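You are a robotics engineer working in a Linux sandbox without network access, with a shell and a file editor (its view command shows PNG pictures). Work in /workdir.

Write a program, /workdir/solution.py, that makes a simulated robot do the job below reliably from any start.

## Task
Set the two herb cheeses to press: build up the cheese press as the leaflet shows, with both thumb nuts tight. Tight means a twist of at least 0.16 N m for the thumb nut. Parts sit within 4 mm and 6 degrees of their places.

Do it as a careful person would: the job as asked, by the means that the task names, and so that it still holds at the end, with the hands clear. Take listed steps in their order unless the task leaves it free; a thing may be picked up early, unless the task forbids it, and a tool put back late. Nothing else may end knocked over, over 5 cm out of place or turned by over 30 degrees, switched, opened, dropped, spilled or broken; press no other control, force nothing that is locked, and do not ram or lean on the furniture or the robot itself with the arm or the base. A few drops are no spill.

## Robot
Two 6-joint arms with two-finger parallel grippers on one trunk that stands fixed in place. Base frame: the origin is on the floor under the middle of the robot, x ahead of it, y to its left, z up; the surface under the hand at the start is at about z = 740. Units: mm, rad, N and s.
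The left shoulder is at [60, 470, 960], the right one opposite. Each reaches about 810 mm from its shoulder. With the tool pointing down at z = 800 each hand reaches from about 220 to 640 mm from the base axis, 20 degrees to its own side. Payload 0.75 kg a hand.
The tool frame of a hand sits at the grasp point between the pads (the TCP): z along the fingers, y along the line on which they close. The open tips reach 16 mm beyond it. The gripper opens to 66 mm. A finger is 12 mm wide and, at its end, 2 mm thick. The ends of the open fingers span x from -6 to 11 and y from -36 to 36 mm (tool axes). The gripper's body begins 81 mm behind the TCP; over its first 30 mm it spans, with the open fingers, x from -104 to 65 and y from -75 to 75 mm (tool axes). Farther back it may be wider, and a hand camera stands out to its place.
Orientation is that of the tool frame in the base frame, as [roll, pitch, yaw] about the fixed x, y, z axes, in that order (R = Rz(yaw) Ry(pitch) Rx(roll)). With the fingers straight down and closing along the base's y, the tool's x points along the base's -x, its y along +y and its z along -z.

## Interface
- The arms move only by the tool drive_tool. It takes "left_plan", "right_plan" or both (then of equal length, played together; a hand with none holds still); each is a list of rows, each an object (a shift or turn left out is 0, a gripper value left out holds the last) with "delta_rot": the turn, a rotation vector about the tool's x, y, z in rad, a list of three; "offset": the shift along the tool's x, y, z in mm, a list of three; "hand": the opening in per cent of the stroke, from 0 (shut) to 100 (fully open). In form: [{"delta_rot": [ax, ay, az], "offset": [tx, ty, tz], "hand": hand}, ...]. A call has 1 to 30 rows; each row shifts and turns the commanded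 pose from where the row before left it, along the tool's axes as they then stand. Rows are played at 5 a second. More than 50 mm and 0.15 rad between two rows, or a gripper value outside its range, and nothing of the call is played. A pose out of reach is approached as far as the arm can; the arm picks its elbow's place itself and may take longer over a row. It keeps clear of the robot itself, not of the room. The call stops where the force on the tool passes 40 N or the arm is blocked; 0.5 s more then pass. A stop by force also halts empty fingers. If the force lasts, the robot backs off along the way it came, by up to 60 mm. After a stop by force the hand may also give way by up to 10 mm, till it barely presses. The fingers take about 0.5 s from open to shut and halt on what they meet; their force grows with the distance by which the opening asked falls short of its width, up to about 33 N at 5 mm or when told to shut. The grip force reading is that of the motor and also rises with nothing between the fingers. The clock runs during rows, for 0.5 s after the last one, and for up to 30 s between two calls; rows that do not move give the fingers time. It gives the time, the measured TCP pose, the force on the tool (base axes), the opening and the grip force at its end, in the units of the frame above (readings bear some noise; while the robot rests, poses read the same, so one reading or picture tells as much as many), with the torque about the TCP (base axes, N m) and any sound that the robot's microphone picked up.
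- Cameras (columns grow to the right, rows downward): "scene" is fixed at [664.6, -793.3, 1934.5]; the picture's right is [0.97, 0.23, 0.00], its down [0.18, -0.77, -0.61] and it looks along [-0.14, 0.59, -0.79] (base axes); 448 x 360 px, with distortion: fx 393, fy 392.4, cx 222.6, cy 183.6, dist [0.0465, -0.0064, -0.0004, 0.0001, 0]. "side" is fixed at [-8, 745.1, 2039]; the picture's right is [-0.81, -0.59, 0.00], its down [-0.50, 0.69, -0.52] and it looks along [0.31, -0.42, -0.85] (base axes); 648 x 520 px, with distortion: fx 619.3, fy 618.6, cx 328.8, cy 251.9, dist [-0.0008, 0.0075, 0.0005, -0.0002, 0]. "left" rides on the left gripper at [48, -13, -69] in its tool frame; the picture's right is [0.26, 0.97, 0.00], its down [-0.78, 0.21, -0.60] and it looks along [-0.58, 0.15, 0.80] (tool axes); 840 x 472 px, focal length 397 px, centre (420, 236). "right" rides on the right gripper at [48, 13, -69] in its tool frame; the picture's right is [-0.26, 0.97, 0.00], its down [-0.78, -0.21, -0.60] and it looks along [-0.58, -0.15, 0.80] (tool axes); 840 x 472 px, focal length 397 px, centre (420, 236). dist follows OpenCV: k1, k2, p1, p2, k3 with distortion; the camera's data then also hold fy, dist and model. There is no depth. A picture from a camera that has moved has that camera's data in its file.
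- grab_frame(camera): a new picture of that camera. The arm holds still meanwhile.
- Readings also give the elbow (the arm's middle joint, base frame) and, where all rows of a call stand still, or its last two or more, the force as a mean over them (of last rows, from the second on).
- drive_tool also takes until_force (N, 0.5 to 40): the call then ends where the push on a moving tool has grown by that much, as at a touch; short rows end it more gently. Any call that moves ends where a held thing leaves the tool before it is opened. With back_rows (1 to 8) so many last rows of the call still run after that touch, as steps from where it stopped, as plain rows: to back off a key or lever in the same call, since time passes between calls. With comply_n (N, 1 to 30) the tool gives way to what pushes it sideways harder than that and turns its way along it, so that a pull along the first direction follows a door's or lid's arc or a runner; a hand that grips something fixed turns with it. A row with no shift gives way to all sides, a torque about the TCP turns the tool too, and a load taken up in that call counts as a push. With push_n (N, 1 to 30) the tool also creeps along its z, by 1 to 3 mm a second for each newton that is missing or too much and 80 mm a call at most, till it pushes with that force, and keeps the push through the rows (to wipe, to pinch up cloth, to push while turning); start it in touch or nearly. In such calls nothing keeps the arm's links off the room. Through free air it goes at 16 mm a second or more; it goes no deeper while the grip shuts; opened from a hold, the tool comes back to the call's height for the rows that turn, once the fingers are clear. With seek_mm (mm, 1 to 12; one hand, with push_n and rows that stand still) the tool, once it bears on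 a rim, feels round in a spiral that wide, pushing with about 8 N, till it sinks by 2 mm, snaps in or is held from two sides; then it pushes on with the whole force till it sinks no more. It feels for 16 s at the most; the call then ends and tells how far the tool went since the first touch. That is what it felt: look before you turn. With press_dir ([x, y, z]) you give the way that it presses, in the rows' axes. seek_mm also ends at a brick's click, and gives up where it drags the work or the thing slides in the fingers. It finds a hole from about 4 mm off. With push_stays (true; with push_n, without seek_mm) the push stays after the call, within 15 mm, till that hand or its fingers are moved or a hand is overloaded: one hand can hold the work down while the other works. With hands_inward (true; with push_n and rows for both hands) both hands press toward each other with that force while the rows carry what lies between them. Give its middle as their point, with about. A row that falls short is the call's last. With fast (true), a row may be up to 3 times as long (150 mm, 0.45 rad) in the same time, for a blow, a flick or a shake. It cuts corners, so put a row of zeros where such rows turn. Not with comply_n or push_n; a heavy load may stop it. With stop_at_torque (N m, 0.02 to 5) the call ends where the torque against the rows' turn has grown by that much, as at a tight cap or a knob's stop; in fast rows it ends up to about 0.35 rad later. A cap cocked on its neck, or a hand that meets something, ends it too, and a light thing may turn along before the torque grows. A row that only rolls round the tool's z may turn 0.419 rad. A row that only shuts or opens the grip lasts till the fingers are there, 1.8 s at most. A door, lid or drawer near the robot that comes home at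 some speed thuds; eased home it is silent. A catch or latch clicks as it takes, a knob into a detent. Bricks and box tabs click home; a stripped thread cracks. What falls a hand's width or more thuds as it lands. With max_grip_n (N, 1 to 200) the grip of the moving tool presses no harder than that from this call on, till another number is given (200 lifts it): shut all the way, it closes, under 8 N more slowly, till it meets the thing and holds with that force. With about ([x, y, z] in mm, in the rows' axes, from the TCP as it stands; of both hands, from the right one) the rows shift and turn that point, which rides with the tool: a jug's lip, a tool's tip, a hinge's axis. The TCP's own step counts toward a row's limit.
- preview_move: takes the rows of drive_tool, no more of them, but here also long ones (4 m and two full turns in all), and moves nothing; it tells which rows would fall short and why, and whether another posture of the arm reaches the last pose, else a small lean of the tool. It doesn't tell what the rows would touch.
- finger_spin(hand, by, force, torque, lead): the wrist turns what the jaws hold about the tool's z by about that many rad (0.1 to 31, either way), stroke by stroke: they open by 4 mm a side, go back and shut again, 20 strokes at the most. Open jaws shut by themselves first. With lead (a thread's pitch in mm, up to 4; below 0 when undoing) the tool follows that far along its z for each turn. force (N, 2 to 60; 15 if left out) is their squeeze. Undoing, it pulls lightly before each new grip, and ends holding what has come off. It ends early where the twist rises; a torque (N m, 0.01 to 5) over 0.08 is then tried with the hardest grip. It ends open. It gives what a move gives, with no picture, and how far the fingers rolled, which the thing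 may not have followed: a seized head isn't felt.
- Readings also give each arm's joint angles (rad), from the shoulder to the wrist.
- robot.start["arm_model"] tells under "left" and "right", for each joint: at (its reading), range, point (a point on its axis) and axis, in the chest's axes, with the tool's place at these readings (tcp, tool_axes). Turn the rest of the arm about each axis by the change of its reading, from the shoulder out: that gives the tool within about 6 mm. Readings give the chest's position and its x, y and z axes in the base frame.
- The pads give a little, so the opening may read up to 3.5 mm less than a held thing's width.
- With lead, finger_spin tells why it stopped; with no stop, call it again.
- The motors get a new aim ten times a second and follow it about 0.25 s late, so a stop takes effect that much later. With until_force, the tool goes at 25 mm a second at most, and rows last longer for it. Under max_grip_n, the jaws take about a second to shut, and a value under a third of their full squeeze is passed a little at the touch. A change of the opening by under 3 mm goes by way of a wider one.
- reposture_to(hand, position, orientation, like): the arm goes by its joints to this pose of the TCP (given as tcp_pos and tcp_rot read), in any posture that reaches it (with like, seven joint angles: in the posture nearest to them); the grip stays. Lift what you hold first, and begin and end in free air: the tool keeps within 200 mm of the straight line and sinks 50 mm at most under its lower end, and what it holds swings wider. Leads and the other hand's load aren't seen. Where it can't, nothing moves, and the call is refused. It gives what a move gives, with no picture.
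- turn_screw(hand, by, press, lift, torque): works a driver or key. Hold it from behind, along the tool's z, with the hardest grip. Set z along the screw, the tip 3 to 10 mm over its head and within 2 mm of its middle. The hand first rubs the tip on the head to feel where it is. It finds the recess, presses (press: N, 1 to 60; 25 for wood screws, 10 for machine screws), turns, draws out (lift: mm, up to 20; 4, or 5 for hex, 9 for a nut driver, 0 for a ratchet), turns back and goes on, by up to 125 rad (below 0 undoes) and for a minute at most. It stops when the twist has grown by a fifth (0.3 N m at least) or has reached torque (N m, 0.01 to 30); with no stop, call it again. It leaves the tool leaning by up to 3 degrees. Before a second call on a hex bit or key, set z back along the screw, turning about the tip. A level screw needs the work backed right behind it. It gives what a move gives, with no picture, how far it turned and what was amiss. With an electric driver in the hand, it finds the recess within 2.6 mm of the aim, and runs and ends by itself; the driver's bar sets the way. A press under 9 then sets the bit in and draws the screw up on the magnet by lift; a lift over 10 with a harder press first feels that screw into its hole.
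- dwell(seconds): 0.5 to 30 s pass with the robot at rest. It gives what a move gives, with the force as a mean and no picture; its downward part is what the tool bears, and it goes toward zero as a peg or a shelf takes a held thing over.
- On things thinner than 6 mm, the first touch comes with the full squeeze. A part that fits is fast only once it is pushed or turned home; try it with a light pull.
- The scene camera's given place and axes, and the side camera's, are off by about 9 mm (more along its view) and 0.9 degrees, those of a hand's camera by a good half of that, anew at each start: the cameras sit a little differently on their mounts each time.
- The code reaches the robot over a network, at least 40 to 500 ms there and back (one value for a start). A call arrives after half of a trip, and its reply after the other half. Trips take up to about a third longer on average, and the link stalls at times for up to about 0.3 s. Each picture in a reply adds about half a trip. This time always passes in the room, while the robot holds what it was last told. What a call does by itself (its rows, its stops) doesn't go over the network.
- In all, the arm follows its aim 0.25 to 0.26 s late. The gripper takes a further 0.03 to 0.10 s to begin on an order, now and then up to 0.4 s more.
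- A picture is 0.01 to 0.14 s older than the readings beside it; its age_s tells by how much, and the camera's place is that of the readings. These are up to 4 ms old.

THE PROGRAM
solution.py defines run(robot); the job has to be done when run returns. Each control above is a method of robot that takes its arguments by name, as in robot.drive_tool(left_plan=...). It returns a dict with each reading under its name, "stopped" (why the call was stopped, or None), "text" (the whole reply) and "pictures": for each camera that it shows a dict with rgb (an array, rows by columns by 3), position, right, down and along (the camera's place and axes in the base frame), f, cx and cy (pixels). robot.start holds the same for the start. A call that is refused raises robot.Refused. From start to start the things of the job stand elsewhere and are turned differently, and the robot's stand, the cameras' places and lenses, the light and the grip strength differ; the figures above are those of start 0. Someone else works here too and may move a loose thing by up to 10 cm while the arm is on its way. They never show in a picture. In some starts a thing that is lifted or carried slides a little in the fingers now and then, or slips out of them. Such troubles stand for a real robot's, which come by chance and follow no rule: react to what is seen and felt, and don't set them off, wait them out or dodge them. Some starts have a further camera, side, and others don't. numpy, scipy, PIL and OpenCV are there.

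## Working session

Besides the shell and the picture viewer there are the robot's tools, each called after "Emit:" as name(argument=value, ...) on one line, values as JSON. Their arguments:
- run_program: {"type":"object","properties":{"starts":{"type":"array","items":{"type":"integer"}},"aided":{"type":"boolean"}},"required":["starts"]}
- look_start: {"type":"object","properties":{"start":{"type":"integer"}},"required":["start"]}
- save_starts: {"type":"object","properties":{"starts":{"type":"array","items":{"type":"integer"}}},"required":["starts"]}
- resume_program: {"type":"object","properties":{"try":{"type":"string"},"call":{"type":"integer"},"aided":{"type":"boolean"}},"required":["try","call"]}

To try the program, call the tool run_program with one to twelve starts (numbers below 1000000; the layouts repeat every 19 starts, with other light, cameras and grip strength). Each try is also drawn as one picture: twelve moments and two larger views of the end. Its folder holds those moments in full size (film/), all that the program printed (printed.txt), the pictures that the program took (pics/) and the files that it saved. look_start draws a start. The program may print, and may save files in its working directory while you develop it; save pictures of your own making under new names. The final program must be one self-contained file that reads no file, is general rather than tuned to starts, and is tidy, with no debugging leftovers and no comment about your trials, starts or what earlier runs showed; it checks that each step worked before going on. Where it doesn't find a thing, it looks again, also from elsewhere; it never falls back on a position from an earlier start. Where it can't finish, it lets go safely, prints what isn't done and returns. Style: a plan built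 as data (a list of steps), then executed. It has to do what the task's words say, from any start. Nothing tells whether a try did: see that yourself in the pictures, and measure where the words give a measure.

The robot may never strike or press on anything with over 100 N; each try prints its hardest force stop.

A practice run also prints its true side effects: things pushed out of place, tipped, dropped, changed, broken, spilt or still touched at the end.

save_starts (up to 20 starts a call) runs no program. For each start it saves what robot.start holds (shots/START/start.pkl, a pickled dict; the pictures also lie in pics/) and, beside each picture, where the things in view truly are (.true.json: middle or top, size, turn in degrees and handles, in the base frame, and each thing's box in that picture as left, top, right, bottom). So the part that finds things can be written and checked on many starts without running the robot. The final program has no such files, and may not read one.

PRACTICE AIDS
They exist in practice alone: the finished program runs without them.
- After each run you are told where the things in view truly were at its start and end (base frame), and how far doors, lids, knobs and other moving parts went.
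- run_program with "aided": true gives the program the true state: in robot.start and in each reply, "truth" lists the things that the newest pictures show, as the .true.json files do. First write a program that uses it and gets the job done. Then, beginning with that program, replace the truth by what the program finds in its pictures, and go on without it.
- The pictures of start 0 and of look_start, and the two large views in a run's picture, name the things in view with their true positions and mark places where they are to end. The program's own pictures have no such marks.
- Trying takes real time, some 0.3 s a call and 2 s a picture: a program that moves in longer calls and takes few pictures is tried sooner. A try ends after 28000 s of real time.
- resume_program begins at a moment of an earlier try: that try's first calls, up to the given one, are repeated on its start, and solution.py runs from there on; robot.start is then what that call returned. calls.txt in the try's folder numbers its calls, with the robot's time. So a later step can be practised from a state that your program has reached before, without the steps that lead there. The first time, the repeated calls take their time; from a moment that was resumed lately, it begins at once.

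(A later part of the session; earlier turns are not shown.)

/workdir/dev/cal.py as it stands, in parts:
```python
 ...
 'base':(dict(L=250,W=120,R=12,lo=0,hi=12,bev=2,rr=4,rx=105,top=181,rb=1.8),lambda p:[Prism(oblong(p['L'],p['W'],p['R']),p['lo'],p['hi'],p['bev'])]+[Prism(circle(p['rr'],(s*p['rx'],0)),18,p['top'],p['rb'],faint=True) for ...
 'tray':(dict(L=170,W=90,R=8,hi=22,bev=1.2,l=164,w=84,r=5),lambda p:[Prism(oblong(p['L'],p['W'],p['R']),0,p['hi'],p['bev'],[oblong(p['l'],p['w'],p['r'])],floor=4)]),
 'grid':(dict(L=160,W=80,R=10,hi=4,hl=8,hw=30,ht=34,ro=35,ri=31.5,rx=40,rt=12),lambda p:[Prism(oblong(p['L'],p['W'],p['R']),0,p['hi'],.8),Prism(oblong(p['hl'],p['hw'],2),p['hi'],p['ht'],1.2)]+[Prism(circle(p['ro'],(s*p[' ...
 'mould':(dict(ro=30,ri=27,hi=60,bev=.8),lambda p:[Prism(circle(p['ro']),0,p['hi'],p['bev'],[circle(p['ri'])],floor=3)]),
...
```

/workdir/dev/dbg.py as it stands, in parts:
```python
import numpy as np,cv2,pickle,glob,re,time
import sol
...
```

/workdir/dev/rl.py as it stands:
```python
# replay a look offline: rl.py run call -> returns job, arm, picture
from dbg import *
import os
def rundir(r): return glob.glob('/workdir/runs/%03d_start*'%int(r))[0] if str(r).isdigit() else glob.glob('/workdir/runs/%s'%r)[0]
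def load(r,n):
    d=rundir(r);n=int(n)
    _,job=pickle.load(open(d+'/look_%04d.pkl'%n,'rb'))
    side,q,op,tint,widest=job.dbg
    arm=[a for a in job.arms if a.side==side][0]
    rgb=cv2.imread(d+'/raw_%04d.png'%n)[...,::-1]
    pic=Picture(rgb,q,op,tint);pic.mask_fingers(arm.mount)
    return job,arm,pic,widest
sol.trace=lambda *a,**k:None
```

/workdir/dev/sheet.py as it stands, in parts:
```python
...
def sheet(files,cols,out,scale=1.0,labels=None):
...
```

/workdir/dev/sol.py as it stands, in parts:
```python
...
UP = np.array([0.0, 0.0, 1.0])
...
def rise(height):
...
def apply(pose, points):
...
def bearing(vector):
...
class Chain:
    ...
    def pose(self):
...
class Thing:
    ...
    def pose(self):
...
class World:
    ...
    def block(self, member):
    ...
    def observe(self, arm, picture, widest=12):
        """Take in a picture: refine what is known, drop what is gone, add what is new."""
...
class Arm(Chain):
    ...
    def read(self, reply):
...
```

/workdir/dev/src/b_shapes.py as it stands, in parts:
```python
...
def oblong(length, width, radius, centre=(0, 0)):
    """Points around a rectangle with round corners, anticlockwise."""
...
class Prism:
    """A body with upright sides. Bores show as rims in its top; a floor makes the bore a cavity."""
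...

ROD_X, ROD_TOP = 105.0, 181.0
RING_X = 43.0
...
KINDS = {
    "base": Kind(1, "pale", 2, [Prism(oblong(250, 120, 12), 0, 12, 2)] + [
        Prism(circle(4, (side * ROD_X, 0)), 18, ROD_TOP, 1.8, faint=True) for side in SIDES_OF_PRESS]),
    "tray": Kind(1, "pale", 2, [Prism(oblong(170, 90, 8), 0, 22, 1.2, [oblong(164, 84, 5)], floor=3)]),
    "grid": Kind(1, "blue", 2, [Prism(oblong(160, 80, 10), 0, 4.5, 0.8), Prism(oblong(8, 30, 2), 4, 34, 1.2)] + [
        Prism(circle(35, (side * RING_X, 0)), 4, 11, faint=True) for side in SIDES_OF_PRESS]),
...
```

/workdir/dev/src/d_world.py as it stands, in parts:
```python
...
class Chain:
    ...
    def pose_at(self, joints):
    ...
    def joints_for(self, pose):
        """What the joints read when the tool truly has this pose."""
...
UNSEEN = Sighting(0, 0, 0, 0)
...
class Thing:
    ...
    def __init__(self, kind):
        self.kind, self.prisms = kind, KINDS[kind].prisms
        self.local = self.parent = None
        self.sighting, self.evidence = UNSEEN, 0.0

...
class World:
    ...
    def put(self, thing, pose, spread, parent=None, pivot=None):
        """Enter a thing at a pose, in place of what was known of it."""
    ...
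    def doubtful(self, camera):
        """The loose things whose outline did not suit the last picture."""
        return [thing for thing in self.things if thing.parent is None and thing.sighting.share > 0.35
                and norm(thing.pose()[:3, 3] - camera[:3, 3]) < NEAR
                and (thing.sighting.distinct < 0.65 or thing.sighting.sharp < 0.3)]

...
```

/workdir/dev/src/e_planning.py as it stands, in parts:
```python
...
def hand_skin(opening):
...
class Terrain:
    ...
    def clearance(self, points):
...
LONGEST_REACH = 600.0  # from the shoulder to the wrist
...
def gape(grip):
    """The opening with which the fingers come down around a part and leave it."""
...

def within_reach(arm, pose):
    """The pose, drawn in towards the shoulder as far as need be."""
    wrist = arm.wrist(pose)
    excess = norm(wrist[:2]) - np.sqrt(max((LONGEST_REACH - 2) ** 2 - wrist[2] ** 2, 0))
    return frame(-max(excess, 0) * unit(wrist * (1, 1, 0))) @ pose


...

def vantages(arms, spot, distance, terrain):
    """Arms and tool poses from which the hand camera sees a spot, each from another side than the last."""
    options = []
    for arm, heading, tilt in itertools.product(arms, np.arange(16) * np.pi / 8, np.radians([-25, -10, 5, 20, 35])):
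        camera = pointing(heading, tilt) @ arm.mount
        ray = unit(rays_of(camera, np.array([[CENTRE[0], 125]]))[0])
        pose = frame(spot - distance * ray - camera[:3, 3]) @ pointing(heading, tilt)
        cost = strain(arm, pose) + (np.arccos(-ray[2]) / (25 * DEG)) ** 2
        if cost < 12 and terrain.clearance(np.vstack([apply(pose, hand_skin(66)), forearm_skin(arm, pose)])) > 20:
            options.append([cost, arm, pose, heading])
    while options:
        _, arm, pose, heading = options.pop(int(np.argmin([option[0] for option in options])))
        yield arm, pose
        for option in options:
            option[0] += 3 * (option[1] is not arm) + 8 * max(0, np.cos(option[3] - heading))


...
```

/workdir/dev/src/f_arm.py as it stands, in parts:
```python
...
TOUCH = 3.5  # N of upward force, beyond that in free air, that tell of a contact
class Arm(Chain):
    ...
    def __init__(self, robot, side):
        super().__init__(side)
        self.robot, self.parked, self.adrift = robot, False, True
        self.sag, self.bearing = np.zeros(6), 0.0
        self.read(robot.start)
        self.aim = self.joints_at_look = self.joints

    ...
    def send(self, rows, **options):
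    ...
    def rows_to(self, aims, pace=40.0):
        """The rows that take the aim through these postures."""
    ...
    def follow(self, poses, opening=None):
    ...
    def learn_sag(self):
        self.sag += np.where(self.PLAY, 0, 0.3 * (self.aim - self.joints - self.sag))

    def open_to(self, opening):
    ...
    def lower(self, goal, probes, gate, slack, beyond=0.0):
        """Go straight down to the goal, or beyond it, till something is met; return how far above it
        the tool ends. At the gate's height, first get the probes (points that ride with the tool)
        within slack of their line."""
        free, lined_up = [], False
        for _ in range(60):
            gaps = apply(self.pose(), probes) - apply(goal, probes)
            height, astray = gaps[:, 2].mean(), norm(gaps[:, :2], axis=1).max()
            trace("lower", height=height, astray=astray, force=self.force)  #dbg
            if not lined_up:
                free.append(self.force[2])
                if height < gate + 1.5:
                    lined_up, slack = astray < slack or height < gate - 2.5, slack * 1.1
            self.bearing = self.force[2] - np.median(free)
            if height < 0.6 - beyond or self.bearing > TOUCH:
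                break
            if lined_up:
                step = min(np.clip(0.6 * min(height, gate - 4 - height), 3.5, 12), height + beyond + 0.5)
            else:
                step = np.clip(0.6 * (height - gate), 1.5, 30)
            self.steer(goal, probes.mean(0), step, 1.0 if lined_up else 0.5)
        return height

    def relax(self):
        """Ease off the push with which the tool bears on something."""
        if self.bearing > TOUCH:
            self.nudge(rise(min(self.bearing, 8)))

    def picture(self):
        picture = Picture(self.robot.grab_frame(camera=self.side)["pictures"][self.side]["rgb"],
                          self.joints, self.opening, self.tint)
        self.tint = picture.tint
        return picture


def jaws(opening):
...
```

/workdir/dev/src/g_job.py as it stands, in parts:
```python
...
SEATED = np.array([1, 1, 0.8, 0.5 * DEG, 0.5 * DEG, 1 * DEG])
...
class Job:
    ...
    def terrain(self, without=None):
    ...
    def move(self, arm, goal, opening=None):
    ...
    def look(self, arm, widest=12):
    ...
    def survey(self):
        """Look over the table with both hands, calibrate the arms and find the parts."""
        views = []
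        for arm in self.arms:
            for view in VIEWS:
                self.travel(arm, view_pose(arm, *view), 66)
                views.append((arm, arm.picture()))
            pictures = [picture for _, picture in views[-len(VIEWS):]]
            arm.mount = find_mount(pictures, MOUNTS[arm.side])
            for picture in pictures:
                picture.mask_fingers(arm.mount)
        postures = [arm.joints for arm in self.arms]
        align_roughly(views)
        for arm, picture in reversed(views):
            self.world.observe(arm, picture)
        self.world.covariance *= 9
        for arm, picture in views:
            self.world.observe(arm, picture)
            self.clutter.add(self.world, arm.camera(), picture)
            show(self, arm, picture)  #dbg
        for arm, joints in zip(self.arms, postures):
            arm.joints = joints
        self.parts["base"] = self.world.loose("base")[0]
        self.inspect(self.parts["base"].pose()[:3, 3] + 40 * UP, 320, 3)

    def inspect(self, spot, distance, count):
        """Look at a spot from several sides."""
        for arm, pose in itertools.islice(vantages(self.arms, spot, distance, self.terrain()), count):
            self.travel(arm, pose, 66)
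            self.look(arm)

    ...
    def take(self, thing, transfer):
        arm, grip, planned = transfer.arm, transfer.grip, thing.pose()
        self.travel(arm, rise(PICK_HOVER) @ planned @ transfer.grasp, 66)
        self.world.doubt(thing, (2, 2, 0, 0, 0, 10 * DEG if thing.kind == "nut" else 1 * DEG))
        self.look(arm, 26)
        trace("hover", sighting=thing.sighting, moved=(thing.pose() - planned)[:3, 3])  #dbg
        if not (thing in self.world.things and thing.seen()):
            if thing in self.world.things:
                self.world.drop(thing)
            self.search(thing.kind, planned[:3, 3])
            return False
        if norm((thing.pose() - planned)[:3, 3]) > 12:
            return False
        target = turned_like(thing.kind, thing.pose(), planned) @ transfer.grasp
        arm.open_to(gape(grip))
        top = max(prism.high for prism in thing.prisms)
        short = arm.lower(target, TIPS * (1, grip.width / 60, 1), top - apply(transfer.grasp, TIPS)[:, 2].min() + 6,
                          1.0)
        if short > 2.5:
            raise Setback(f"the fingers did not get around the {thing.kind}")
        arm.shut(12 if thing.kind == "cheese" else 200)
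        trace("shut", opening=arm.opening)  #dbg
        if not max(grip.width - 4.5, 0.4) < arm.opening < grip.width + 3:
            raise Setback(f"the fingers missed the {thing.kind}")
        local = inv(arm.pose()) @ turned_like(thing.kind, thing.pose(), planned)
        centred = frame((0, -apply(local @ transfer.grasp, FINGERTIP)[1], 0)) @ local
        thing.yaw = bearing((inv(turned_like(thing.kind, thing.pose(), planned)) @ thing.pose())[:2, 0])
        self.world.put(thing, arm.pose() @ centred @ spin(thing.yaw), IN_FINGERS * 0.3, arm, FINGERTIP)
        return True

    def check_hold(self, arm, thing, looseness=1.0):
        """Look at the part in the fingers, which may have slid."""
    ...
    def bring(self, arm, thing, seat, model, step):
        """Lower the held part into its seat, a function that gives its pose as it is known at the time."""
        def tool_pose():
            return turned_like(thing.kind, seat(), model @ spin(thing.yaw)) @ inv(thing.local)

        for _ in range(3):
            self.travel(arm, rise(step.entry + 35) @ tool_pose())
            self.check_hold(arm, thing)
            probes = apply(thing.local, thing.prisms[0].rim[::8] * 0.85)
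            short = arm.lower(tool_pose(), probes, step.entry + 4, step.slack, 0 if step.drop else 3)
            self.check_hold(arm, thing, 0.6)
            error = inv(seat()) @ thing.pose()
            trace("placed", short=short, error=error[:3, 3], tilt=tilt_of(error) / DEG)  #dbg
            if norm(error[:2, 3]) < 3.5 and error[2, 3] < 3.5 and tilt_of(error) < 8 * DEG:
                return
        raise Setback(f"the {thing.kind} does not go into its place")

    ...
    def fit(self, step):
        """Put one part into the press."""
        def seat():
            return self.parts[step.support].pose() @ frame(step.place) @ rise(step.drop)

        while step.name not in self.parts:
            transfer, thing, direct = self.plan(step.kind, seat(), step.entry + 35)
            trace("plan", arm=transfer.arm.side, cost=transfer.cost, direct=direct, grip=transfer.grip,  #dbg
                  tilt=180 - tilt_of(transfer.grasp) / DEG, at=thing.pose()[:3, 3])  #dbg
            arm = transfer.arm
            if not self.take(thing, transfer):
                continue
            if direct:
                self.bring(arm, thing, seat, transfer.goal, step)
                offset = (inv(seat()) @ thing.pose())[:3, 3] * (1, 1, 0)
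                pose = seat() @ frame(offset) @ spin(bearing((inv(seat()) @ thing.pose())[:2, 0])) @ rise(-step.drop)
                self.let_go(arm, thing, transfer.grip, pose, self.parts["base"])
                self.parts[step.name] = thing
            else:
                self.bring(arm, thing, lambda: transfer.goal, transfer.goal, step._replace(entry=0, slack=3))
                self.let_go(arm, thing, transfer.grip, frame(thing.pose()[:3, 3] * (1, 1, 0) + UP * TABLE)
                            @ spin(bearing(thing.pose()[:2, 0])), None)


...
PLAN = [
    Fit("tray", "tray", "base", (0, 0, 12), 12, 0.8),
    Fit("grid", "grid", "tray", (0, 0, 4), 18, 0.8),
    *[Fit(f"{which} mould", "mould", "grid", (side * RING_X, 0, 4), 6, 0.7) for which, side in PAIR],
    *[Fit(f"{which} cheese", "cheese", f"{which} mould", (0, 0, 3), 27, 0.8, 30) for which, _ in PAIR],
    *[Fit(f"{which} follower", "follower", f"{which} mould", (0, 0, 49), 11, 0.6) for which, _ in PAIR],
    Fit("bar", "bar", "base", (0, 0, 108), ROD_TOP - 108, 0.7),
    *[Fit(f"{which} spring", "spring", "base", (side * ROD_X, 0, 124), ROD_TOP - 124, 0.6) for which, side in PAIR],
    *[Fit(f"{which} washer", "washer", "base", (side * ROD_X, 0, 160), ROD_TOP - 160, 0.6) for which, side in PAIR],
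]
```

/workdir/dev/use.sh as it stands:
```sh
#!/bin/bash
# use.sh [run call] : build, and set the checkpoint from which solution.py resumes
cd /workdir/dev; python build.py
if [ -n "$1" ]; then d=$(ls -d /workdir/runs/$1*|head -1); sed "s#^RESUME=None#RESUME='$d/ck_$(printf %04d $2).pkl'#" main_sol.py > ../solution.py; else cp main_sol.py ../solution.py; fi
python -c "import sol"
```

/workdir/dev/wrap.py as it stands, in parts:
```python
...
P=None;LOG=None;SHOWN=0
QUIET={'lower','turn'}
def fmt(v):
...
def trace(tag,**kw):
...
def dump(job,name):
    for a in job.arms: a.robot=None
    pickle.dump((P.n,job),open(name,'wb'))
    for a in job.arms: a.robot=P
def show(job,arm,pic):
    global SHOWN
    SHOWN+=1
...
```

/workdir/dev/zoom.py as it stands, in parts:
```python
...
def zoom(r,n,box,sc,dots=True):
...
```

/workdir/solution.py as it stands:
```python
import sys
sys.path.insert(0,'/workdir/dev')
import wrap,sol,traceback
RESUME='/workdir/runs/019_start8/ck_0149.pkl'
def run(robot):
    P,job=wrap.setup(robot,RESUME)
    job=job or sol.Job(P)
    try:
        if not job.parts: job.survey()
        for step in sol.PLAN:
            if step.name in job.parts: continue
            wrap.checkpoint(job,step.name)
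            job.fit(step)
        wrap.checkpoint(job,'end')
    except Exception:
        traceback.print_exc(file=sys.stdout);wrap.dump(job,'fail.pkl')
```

View /workdir/view/a.png

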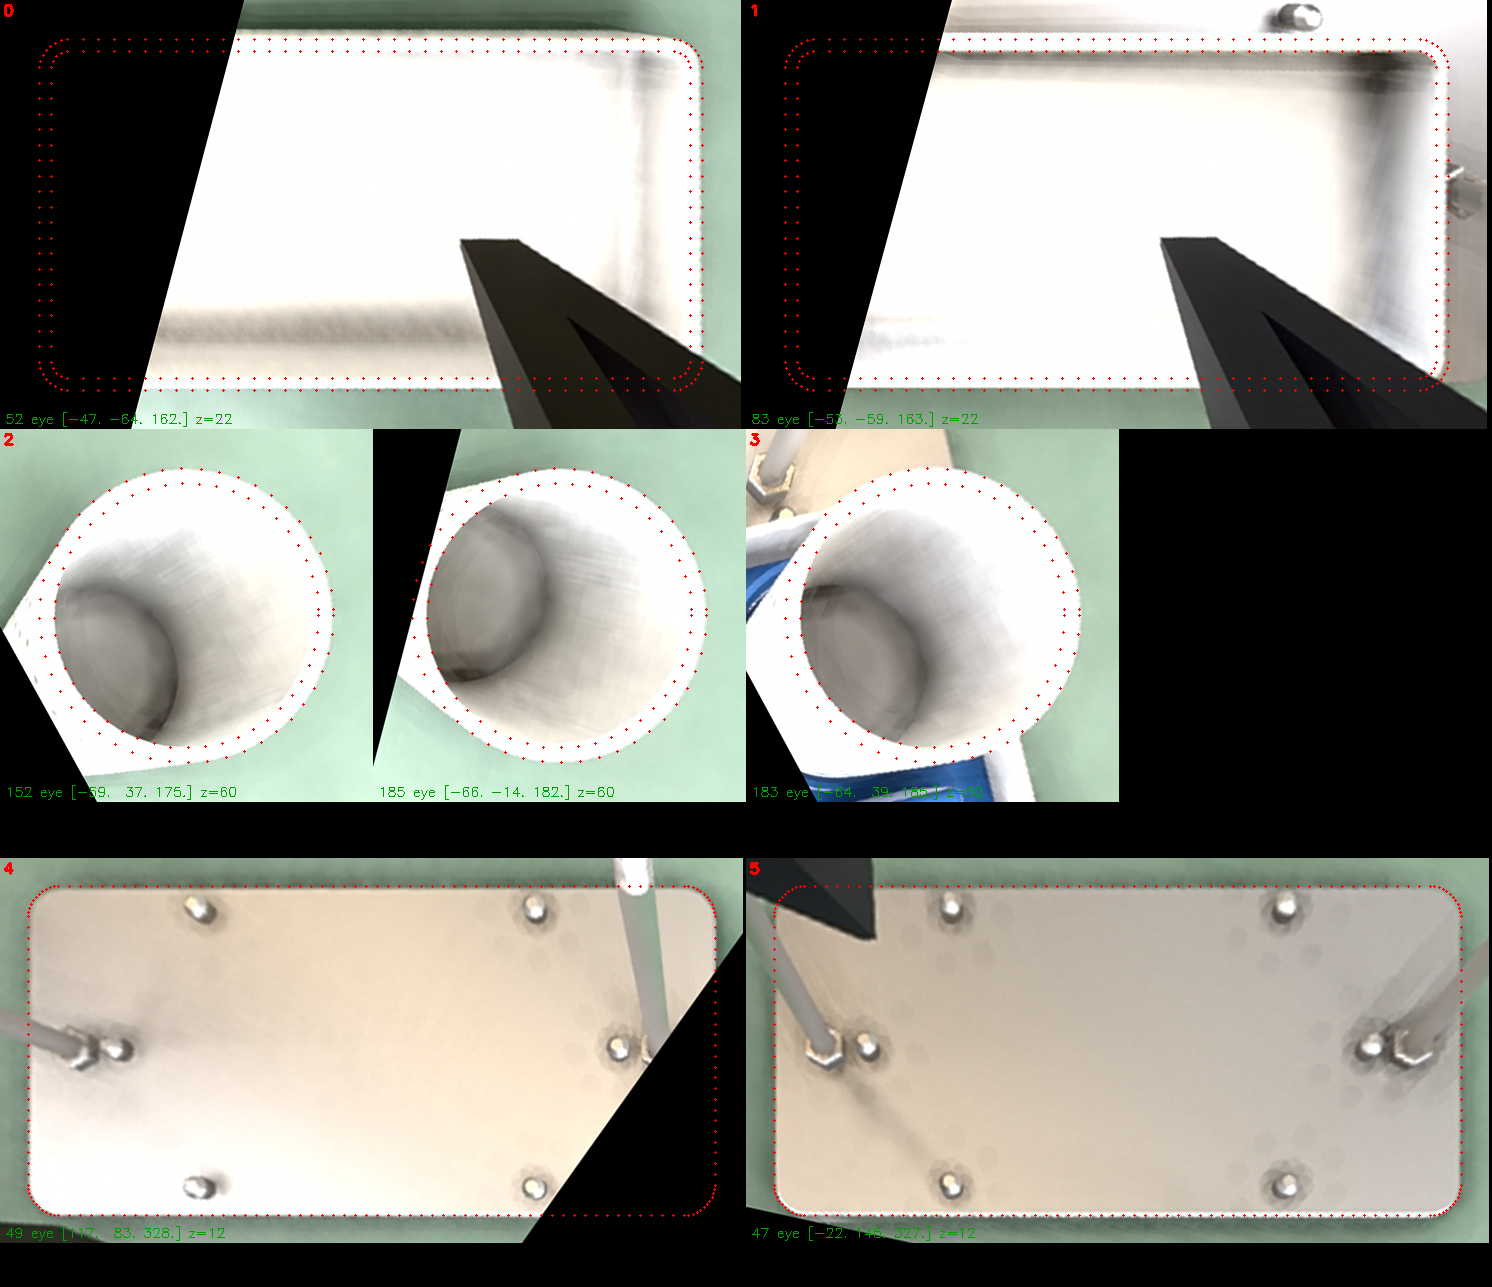

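```bash
cd /workdir/dev; python - <<'EOF'
p='src/b_shapes.py';s=open(p).read()
s=s.replace("Prism(oblong(250, 120, 12), 0, 12, 2)","Prism(oblong(250, 120, 12), 0.5, 13, 2)").replace("105.0, 181.0","105.0, 181.0").replace("floor=3)]),\n    \"grid","floor=4)]),\n    \"grid")
open(p,'w').write(s)
p='src/g_job.py';s=open(p).read()
s=s.replace('"base", (0, 0, 12), 12','"base", (0, 0, 13), 12').replace("(side * RING_X, 0, 4), 6","(side * RING_X, 0, 5), 7").replace("step.entry + 4,","step.entry + 5,")
s=s.replace('(0, 0, 108), ROD_TOP - 108','(0, 0, 111), ROD_TOP - 111').replace('124), ROD_TOP - 124','127), ROD_TOP - 127').replace('160), ROD_TOP - 160','163), ROD_TOP - 163')
open(p,'w').write(s)
p='wrap.py';s=open(p).read()
s=s.replace("        for a in job.arms: a.robot=P\n        return P,job","        for a in job.arms: a.robot=P\n        for t in job.world.things: t.prisms=sol.KINDS[t.kind].prisms\n        return P,job")
s=s.replace("QUIET={'lower','turn'}","QUIET={'lower','turn','hover','held'}")
open(p,'w').write(s)
p='rl.py';s=open(p).read()
s=s.replace("    side,q,op","    for t in job.world.things: t.prisms=KINDS[t.kind].prisms\n    side,q,op")
open(p,'w').write(s)
p='src/g_job.py';s=open(p).read()
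s=s.replace("direct=direct, grip=transfer.grip,","direct=direct,")
open(p,'w').write(s)
EOF
./use.sh
```

```text
(no output)
```

Emit:
run_program(starts=[8])

```text
start 8: the program ran to its end; ended at 358 s after 171 calls; force stops 0; side effects: cp grid is still touched; picture: runs/023_start8/film.png
truly, at the start (base frame, mm): cheese press base middle [373.0, -13.0, 830.0], turned 47.0 degrees; whey tray middle [359.0, 313.0, 751.0], turned 4.0 degrees; draining grid middle [600.0, 244.0, 757.0], turned 16.0 degrees; pressing bar middle [671.0, -429.0, 748.0], turned -173.0 degrees; cheese mould middle [373.0, 441.0, 770.0], turned -70.0 degrees; herb cheese middle [492.0, -454.0, 763.0], turned -14.0 degrees; wooden follower middle [557.0, -176.0, 760.0], turned -84.0 degrees; press spring middle [534.0, -237.0, 758.0], turned 129.0 degrees; brass washer middle [535.0, -561.0, 743.0], turned 26.0 degrees; cheese mould middle [607.0, 397.0, 770.0], turned -58.0 degrees; herb cheese middle [605.0, -537.0, 763.0], turned 178.0 degrees; wooden follower middle [613.0, -76.0, 760.0], turned -156.0 degrees; press spring middle [574.0, -343.0, 758.0], turned 113.0 degrees; brass washer middle [348.0, -349.0, 743.0], turned -177.0 degrees; thumb nut middle [297.0, -468.0, 749.0], turned 162.0 degrees; thumb nut middle [608.0, -255.0, 749.0], turned 62.0 degrees
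truly, at the end (base frame, mm): cheese press base middle [373.0, -13.0, 830.0], turned 47.0 degrees; whey tray middle [372.0, -11.0, 768.0], turned -133.0 degrees; draining grid middle [384.0, -19.0, 792.0], turned 47.0 degrees; pressing bar middle [671.0, -429.0, 748.0], turned -173.0 degrees; cheese mould middle [373.0, 441.0, 770.0], turned -70.0 degrees; herb cheese middle [492.0, -454.0, 763.0], turned -14.0 degrees; wooden follower middle [557.0, -176.0, 760.0], turned -84.0 degrees; press spring middle [534.0, -237.0, 758.0], turned 129.0 degrees; brass washer middle [535.0, -561.0, 743.0], turned 26.0 degrees; cheese mould middle [607.0, 397.0, 770.0], turned -58.0 degrees; herb cheese middle [605.0, -537.0, 763.0], turned 178.0 degrees; wooden follower middle [613.0, -76.0, 760.0], turned -156.0 degrees; press spring middle [574.0, -343.0, 758.0], turned 113.0 degrees; brass washer middle [348.0, -349.0, 743.0], turned -177.0 degrees; thumb nut middle [297.0, -468.0, 749.0], turned 162.0 degrees; thumb nut middle [608.0, -255.0, 749.0], turned 62.0 degrees
49 step name=tray t=152.20 cpu=24.74
49 plan arm=left cost=3.89 direct=True tilt=0.00 at=[365.44 314.61 740.11]
65 shut opening=2.00
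79 placed short=1.56 error=[-0.63 -0.42 5.09] tilt=1.53
92 placed short=-1.61 error=[0.73 -0.57 -0.60] tilt=0.74
96 left sighting=(0.56 0.40 1.00 0.26) error=[1.18 -2.05 -0.85]
96 step name=grid t=225.60 cpu=28.27
96 plan arm=left cost=3.11 direct=True tilt=12.00 at=[606.14 245.38 739.86]
101 plan arm=left cost=7.73 direct=False tilt=22.00 at=[671.33 287.27 740.01]
115 shut opening=29.10
123 placed short=1.21 error=[0.41 1.80 1.11] tilt=0.62
127 left sighting=(0.84 0.76 1.00 0.79) error=[0.01 0.00 0.81]
127 plan arm=left cost=2.63 direct=True tilt=12.00 at=[318.65 151.27 740.81]
141 shut opening=7.00
151 placed short=20.37 error=[0.41 2.49 20.72] tilt=0.66
161 placed short=20.19 error=[0.06 2.86 20.48] tilt=1.47
171 placed short=20.57 error=[-0.28 2.46 20.57] tilt=0.82
Traceback (most recent call last):
  File "solution.py", line 13, in run
    job.fit(step)
    ~~~~~~~^^^^^^
  File "/workdir/dev/sol.py", line 1450, in fit
    self.bring(arm, thing, seat, transfer.goal, step)
    ~~~~~~~~~~^^^^^^^^^^^^^^^^^^^^^^^^^^^^^^^^^^^^^^^
  File "/workdir/dev/sol.py", line 1427, in bring
    raise Setback(f"the {thing.kind} does not go into its place")
sol.Setback: the grid does not go into its place
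```

```bash
cd /workdir/dev; cat > ov.py <<'EOF'
import sys,glob
from sheet import sheet
d=glob.glob('/workdir/runs/%s*'%sys.argv[1])[0];sc=float(sys.argv[2])
f=[sorted(glob.glob(d+'/ov_%04d_*'%int(n)))[-1] for n in sys.argv[3:]]
sheet(f,2 if sc>.65 else 3,'/workdir/view/a.png',sc,sys.argv[3:])
EOF
cat > lw.sh <<'EOF'
awk -v a=$2 -v b=$3 '$1>=a && $1<=b' /workdir/runs/$1*/trace.txt | grep lower | awk '{print $1,$3,$4,$5,$6,$7}' | sed 's/height=//;s/astray=//;s/force=//;s/\(\.[0-9]\)[0-9]/\1/g' | paste - - - -
EOF
chmod +x lw.sh; ./lw.sh 023 66 96; grep -E "held|hover" ../runs/023*/trace.txt; python ov.py 023 0.75 68 79 92 96 143 171
```

```text
68 46.6 2.3 [0.6 -0.9 0.2]	69 28.9 0.5 [0.2 -0.3 0.0]	70 21.4 0.9 [0.8 -0.5 -0.6]	71 18.9 0.9 [0.4 -0.3 0.6]
72 16.6 1.0 [-0.5 0.3 0.7]	73 16.5 0.8 [1.5 -0.3 0.4]	74 12.7 0.7 [0.9 -0.4 0.7]	75 8.8 1.2 [0.5 -0.5 1.2]
76 7.0 1.3 [0.3 0.4 1.5]	77 4.4 1.5 [-0.9 0.1 1.7]	78 1.5 1.4 [-1.2 1.6 4.3]	81 44.4 2.8 [0.7 -1.5 0.3]
82 27.7 1.3 [-0.1 0.1 0.3]	83 21.1 0.7 [0.0 -1.2 0.4]	84 17.4 0.6 [1.3 -1.0 0.5]	85 15.5 0.6 [0.1 -0.8 -1.3]
86 11.9 0.7 [-0.2 -0.6 0.2]	87 7.3 0.9 [-0.1 0.2 0.3]	88 5.1 0.8 [-0.5 -0.5 0.7]	89 1.4 0.9 [-0.4 -0.8 -0.5]
90 -0.7 1.2 [-0.6 0.3 1.3]	91 -1.6 1.0 [-0.7 3.1 5.4]		
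52 hover sighting=(0.52 0.79 1.00 1.00) moved=[-0.62 -0.42 0.01]
68 held sighting=(0.14 0.60 1.00 0.52) at=[1.35 43.77 25.49] axis=[-0.00 -0.01 -1.00]
79 held sighting=(0.13 0.41 1.00 0.50) at=[1.61 44.06 21.99] axis=[-0.01 -0.02 -1.00]
81 held sighting=(0.14 0.62 1.00 0.52) at=[1.33 43.91 25.67] axis=[0.00 -0.01 -1.00]
92 held sighting=(0.10 0.65 1.00 1.00) at=[1.50 43.98 24.73] axis=[-0.01 -0.02 -1.00]
98 hover sighting=(0.64 0.14 0.35 0.08) moved=[-2.64 0.09 0.01]
103 hover sighting=(0.77 0.77 1.00 0.77) moved=[-0.22 -0.22 0.08]
117 held sighting=(0.34 0.74 1.00 0.72) at=[-5.48 -0.00 34.67] axis=[0.37 0.01 -0.93]
123 held sighting=(0.35 0.75 0.98 0.67) at=[-5.71 -0.07 34.60] axis=[0.38 0.01 -0.92]
129 hover sighting=(0.65 0.76 1.00 0.62) moved=[0.41 -0.73 0.16]
143 held sighting=(0.41 0.51 0.97 0.70) at=[7.32 -0.10 36.03] axis=[-0.20 0.00 -0.98]
151 held sighting=(0.41 0.65 0.97 0.72) at=[7.35 0.06 36.12] axis=[-0.21 -0.00 -0.98]
153 held sighting=(0.41 0.53 0.99 0.72) at=[7.29 -0.05 36.11] axis=[-0.21 0.00 -0.98]
161 held sighting=(0.41 0.65 0.99 0.74) at=[7.09 0.20 36.14] axis=[-0.20 -0.01 -0.98]
163 held sighting=(0.41 0.55 1.00 0.72) at=[7.04 0.00 36.13] axis=[-0.20 0.00 -0.98]
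171 held sighting=(0.41 0.64 0.99 0.72) at=[7.04 0.35 36.13] axis=[-0.20 -0.01 -0.98]
```

View /workdir/view/a.png

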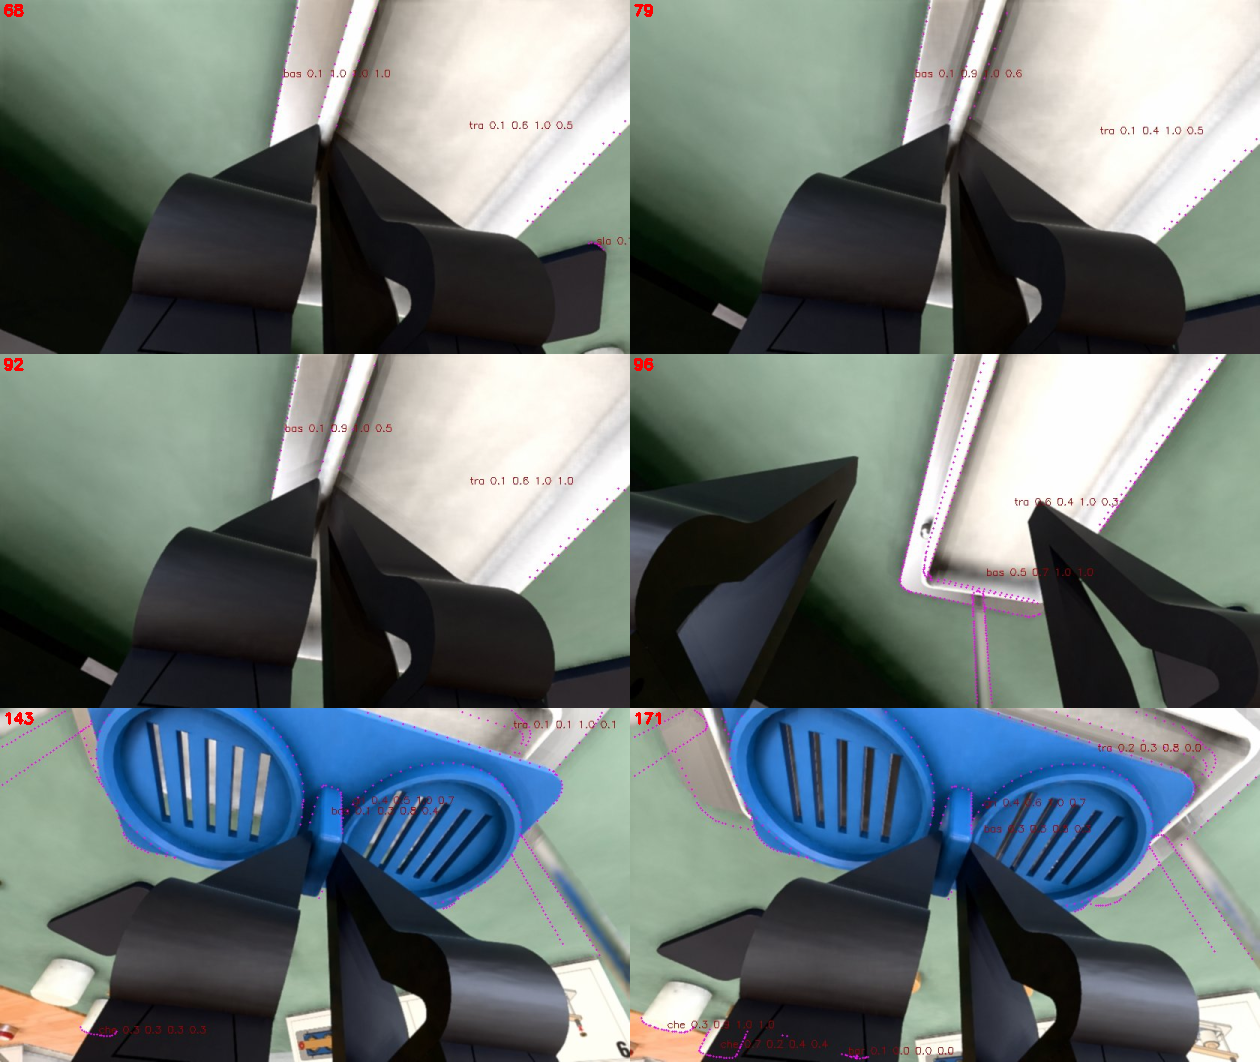

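```bash
cd /workdir/dev; cat > evo.py <<'EOF'
from rl import *
import sys
r=sys.argv[1];lo,hi=int(sys.argv[2]),int(sys.argv[3])
for f in sorted(glob.glob(rundir(r)+'/look_*.pkl')):
    n=int(f[-8:-4])
    if not lo<=n<=hi: continue
    job,arm,pic,w=load(r,n);W=job.world;b=W.block(arm);e0=arm.errors.copy();C=W.covariance[b,b][:18,:18].copy()
    base=job.parts['base'];b0=base.pose();arm.joints=pic.joints;p0=arm.pose()
    W.observe(arm,pic,w);d=(arm.errors-e0)[:18]
    print(n,arm.side[0],w,'chi %.1f'%np.sqrt(d@inv(C)@d),'tool',(arm.pose()-p0)[:3,3],'base',base.pose()[:3,3]-(0,0,740),'%.2f'%(bearing(base.pose()[:2,0])/DEG),' '.join('%s%.0f/%.0f/%.0f'%(t.kind[:3],*(10*np.array(t.sighting)[[0,1,3]])) for t in W.things if t.sighting.share>.05))
EOF
OMP_NUM_THREADS=1 python evo.py 023 0 171
```

```text
44 l 12 chi 0.9 tool [-0.41 -0.63  0.09] base [377.9  -11.75   0.21] 47.31 bas9/9/10 gri3/7/10
47 l 12 chi 0.7 tool [ 0.25 -0.15 -0.12] base [377.82 -12.09   0.22] 47.29 che5/9/10 bar9/9/10 spr10/8/10 sla4/10/10 fol9/8/7 spr10/8/10 fol9/7/8 bas9/6/8 gri9/7/8 nut10/5/10
49 l 12 chi 0.5 tool [-0.17  0.02  0.04] base [377.79 -12.1    0.2 ] 47.29 che7/9/10 sla8/9/10 nut10/5/10 was10/7/10 fol2/8/9 fol9/9/7 bas7/7/10
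52 l 26 chi 0.9 tool [ 0.72 -0.09 -0.6 ] base [377.78 -12.16   0.19] 47.29 bas1/2/0 mou3/8/9 gri8/7/7 mou3/7/8 tra5/8/10
68 l 36 chi 0.7 tool [ 0.25  0.66 -0.04] base [377.81 -12.18   0.18] 47.30 sla1/8/2 bas1/10/10 tra1/6/5
79 l 36 chi 0.4 tool [-0.24  0.13  0.02] base [377.83 -12.22   0.18] 47.30 bas1/9/6 tra1/4/5
81 l 36 chi 0.3 tool [ 0.17 -0.01 -0.17] base [377.83 -12.23   0.17] 47.30 sla1/9/3 bas1/9/9 tra1/6/5
92 l 36 chi 0.0 tool [-0.06 -0.04  0.07] base [377.84 -12.23   0.17] 47.30 bas1/9/5 tra1/6/10
96 l 12 chi 1.1 tool [0.48 0.36 0.97] base [377.61 -12.14   0.1 ] 47.31 bas5/7/10 tra6/4/3
98 l 26 chi 0.3 tool [ 0.15 -0.63 -0.44] base [377.61 -12.15   0.1 ] 47.31 che3/9/9 bar8/9/10 was5/0/0 che5/0/0 fol1/8/0 fol9/7/8 gri6/1/1 nut10/4/8
101 l 12 chi 0.5 tool [-0.46 -0.18 -0.21] base [377.52 -12.28   0.11] 47.30 fol7/7/7 fol9/7/7 bas2/7/7 mou8/7/9 tra1/3/0 gri6/8/7
103 l 26 chi 1.0 tool [-0.03 -0.1  -0.69] base [377.48 -12.38   0.08] 47.31 mou2/7/2 gri8/8/8
117 l 36 chi 0.6 tool [-0.22  0.54  0.08] base [377.49 -12.42   0.1 ] 47.30 bas3/5/6 gri3/7/7
123 l 36 chi 0.2 tool [-0.1  -0.03 -0.05] base [377.51 -12.43   0.1 ] 47.30 bas1/4/4 gri4/7/7
127 l 12 chi 0.5 tool [-0.05 -0.98 -0.04] base [381.52 -16.25  -0.01] 47.39 bas4/7/8 tra1/8/0 gri8/8/8
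129 l 26 chi 0.3 tool [-0.14  0.27 -0.15] base [385.98 -18.83  -0.04] 47.34 fol9/8/8 bas4/4/8 tra3/3/2 gri7/8/6
143 l 36 chi 0.5 tool [ 0.27 -0.23  0.62] base [385.78 -18.77  -0.04] 47.48 che3/3/3 bas1/3/4 tra1/1/1 gri4/5/7
151 l 36 chi 0.3 tool [-0.16 -0.11  0.29] base [386.04 -18.77  -0.09] 47.47 che6/3/4 che3/8/9 bas3/3/3 tra2/2/0 gri4/6/7
153 l 36 chi 0.0 tool [ 0.04  0.07 -0.  ] base [386.03 -18.79  -0.1 ] 47.50 che4/1/1 bas1/7/7 tra1/1/1 gri4/5/7
161 l 36 chi 0.2 tool [-0.12  0.03  0.15] base [386.03 -18.83  -0.12] 47.49 che6/2/3 che3/0/1 bas3/3/3 tra2/2/0 gri4/7/7
163 l 36 chi 0.1 tool [-0.09 -0.03 -0.22] base [386.07 -18.83  -0.13] 47.50 che4/1/0 bas1/4/7 tra1/1/1 gri4/6/7
171 l 36 chi 0.1 tool [ 0.06 -0.01 -0.03] base [386.05 -18.82  -0.15] 47.50 che7/2/4 bar1/0/0 che3/9/10 bas3/3/3 tra2/3/0 gri4/6/7
```

```bash
cd /workdir/dev; python - <<'EOF'
from zoom import *
sheet([zoom('023',92,(300,0,680,230),2,0),zoom('023',96,(300,60,680,400),2,0),zoom('019',79,(300,0,680,230),2,0),zoom('019',83,(300,60,680,400),2,0)],2,'/workdir/view/a.png',.9)
EOF
```

```text
(no output)
```

View /workdir/view/a.png

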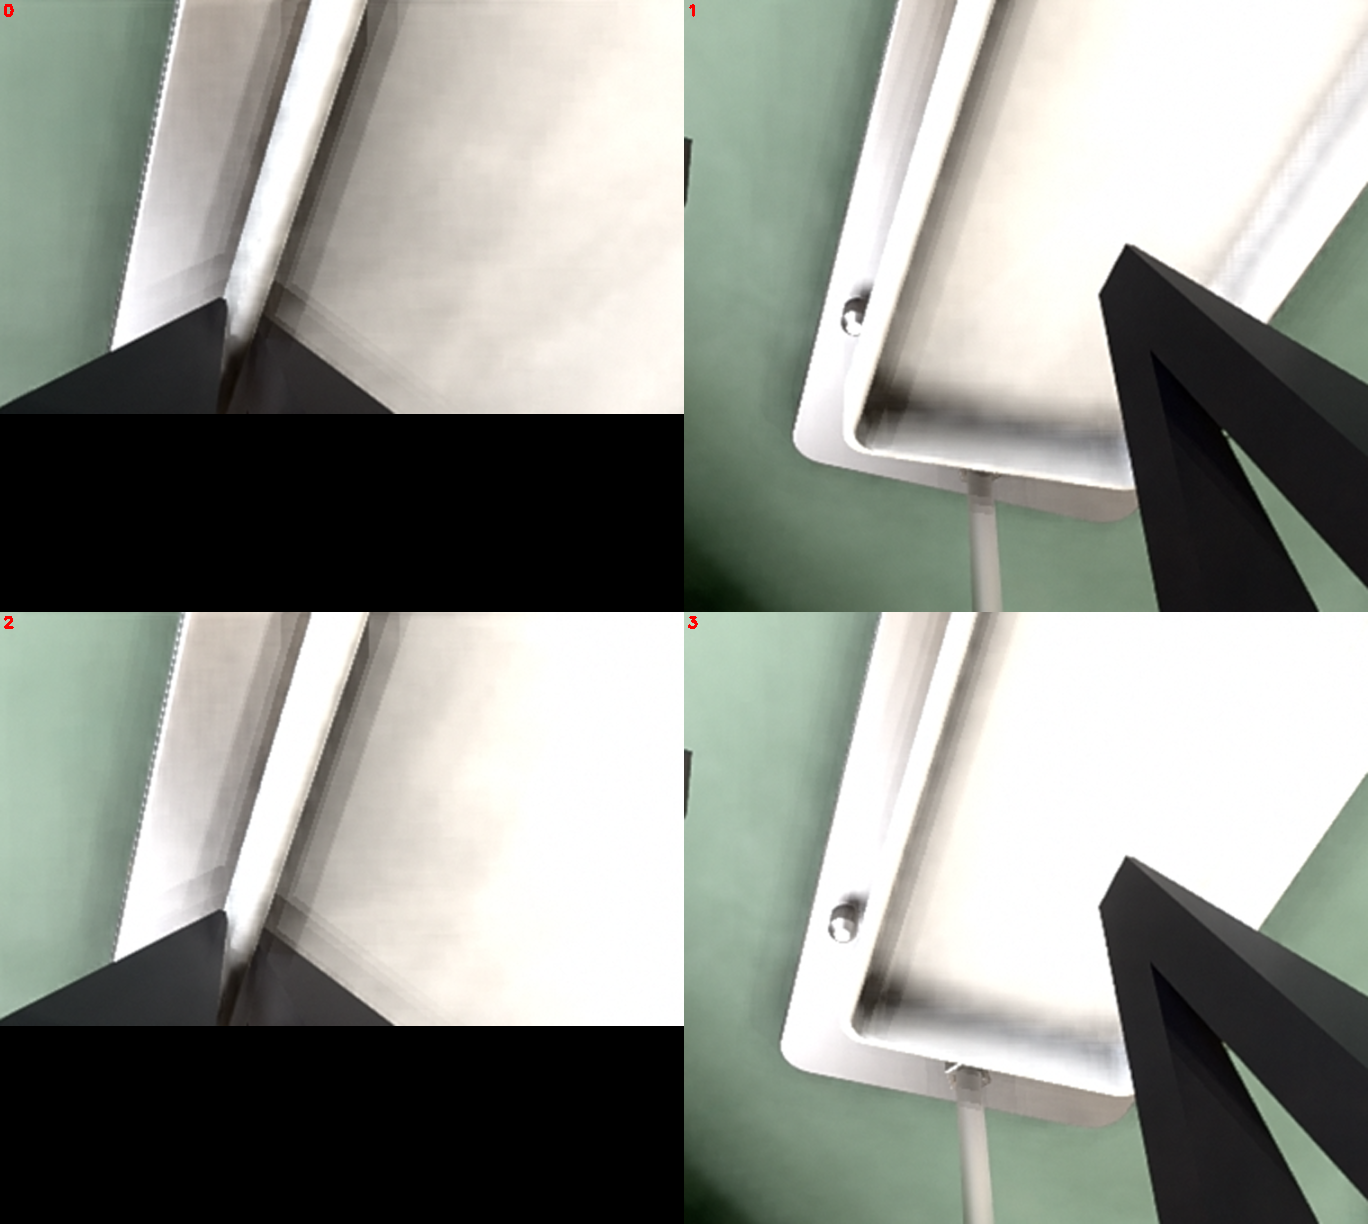

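```bash
cd /workdir/dev; python - <<'EOF'
p='src/f_arm.py';s=open(p).read()
s=s.replace("self.sag, self.bearing = np.zeros(6), 0.0","self.sag = self.free_lag = np.zeros(6)")
s=s.replace("self.sag += np.where","self.sag = self.sag + np.where")
s=s.replace('''                free.append(self.force[2])
''','''                free.append(self.force[2])
                self.free_lag = self.aim - self.joints
''')
s=s.replace('''            self.bearing = self.force[2] - np.median(free)
            if height < 0.6 - beyond or self.bearing > TOUCH:''','''            if height < 0.6 - beyond or self.force[2] - np.median(free) > TOUCH:''')
s=s.replace("step, 1.0 if lined_up else 0.5)","step, 0.5 if not lined_up else 1 if height > gate - 9 else 2)")
a=s.index('    def relax(');b=s.index('    def picture(')
s=s[:a]+'''    def relax(self):
        """Take back the push with which the tool bears on something."""
        self.send(self.rows_to([self.joints + np.where(self.PLAY, 0, self.free_lag)]))

    def lift(self, height):
        """Go straight up, with the aim as far to the side of the tool as it is now."""
        start = self.pose_at(self.aim)
        aims = [within_reach(self, rise(part) @ start, 3) for part in np.linspace(0, height + 14, 8)[1:]]
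        self.send(self.rows_to([self.joints_for(aim) for aim in aims]))
        trace("lift", moved=(self.pose() - start)[:3, 3])  #dbg

'''+s[b:]
s=s.replace('''        start = self.pose_at(self.aim)
        aims''','''        start, was = self.pose_at(self.aim), self.pose()
        aims''').replace("moved=(self.pose() - start)","moved=(self.pose() - was)")
open(p,'w').write(s)
p='src/e_planning.py';s=open(p).read()
s=s.replace('''def within_reach(arm, pose):''','''def roomy_gape(grip, pose, terrain):
    """As wide an opening as the things around leave room for."""
    wider = [min(66, gape(grip) + more) for more in (16, 8)]
    return next((opening for opening in wider if terrain.clearance(apply(pose, hand_skin(opening))) >= 6), gape(grip))


def within_reach(arm, pose, extra=-2):''').replace("(LONGEST_REACH - 2) ** 2","(LONGEST_REACH + extra) ** 2")
open(p,'w').write(s)
p='src/d_world.py';s=open(p).read()
s=s.replace("self.sighting, self.evidence = UNSEEN, 0.0","self.sighting, self.evidence, self.pinned = UNSEEN, 0.0, False")
s=s.replace("if thing.parent is None and thing.sighting.share > 0.35","if thing.parent is None and not thing.pinned and thing.sighting.share > 0.35")
open(p,'w').write(s)
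p='src/g_job.py';s=open(p).read()
s=s.replace('''        self.inspect(self.parts["base"].pose()[:3, 3] + 40 * UP, 320, 3)
''','''        self.inspect(self.parts["base"].pose()[:3, 3] + 40 * UP, 320, 3)
        self.parts["base"].pinned = True
''')
s=s.replace("        arm.open_to(gape(grip))\n        top","        arm.open_to(roomy_gape(grip, target, self.terrain(thing)))\n        top")
s=s.replace('''        arm.open_to(gape(grip))
        self.world.put(thing, pose, SEATED, parent)
        arm.follow([within_reach(arm, rise(height) @ arm.pose()) for height in (15, 30, 45, 60, 75)], 66)
        self.look(arm)
        trace("left", sighting=thing.sighting, error=(inv(pose) @ thing.pose())[:3, 3])  #dbg
''','''        arm.open_to(roomy_gape(grip, arm.pose(), self.terrain()))
        self.world.put(thing, pose, SEATED, parent)
        arm.lift(30)
        self.move(arm, within_reach(arm, rise(45) @ arm.pose()), 66)
        self.look(arm)
        trace("left", sighting=thing.sighting, error=(inv(pose) @ thing.pose())[:3, 3])  #dbg
        if parent:
            self.inspect(apply(pose, thing.prisms[0].middle), 260, 1, arm)
            trace("side", sighting=thing.sighting, error=(inv(pose) @ thing.pose())[:3, 3])  #dbg
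''')
s=s.replace('''    def inspect(self, spot, distance, count):
        """Look at a spot from several sides."""
        for arm, pose in itertools.islice(vantages(self.arms, spot, distance, self.terrain()), count):''','''    def inspect(self, spot, distance, count, last=None):
        """Look at a spot from several sides, other than that from which an arm has looked last."""
        for arm, pose in itertools.islice(vantages(self.arms, spot, distance, self.terrain(), last), count):''')
s=s.replace('''        return True

    def check_hold''','''        arm.lift(25)
        return True

    def check_hold''')
open(p,'w').write(s)
p='src/e_planning.py';s=open(p).read()
s=s.replace("def vantages(arms, spot, distance, terrain):","def vantages(arms, spot, distance, terrain, last=None):")
s=s.replace('''            options.append([cost, arm, pose, heading])
    while options:
        _, arm, pose, heading = options.pop(int(np.argmin([option[0] for option in options])))
        yield arm, pose
        for option in options:
            option[0] += 3 * (option[1] is not arm) + 8 * max(0, np.cos(option[3] - heading))
''','''            options.append([cost, arm, pose])
    pose = last and last.pose()
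    while options:
        for option in options if last else ():
            option[0] += 3 * (option[1] is not last) + 8 * max(0, option[2][:3, 1] @ pose[:3, 1])
        _, last, pose = options.pop(int(np.argmin([option[0] for option in options])))
        yield last, pose
''')
open(p,'w').write(s)
p='wrap.py';s=open(p).read()
s=s.replace("t.prisms=sol.KINDS[t.kind].prisms\n","t.prisms=sol.KINDS[t.kind].prisms;t.pinned=t.kind=='base'\n")
open(p,'w').write(s)
p='rl.py';s=open(p).read()
s=s.replace("t.prisms=KINDS[t.kind].prisms\n","t.prisms=KINDS[t.kind].prisms;t.pinned=getattr(t,'pinned',t.kind=='base')\n")
open(p,'w').write(s)
EOF
./use.sh 023 49
```

```text
(no output)
```

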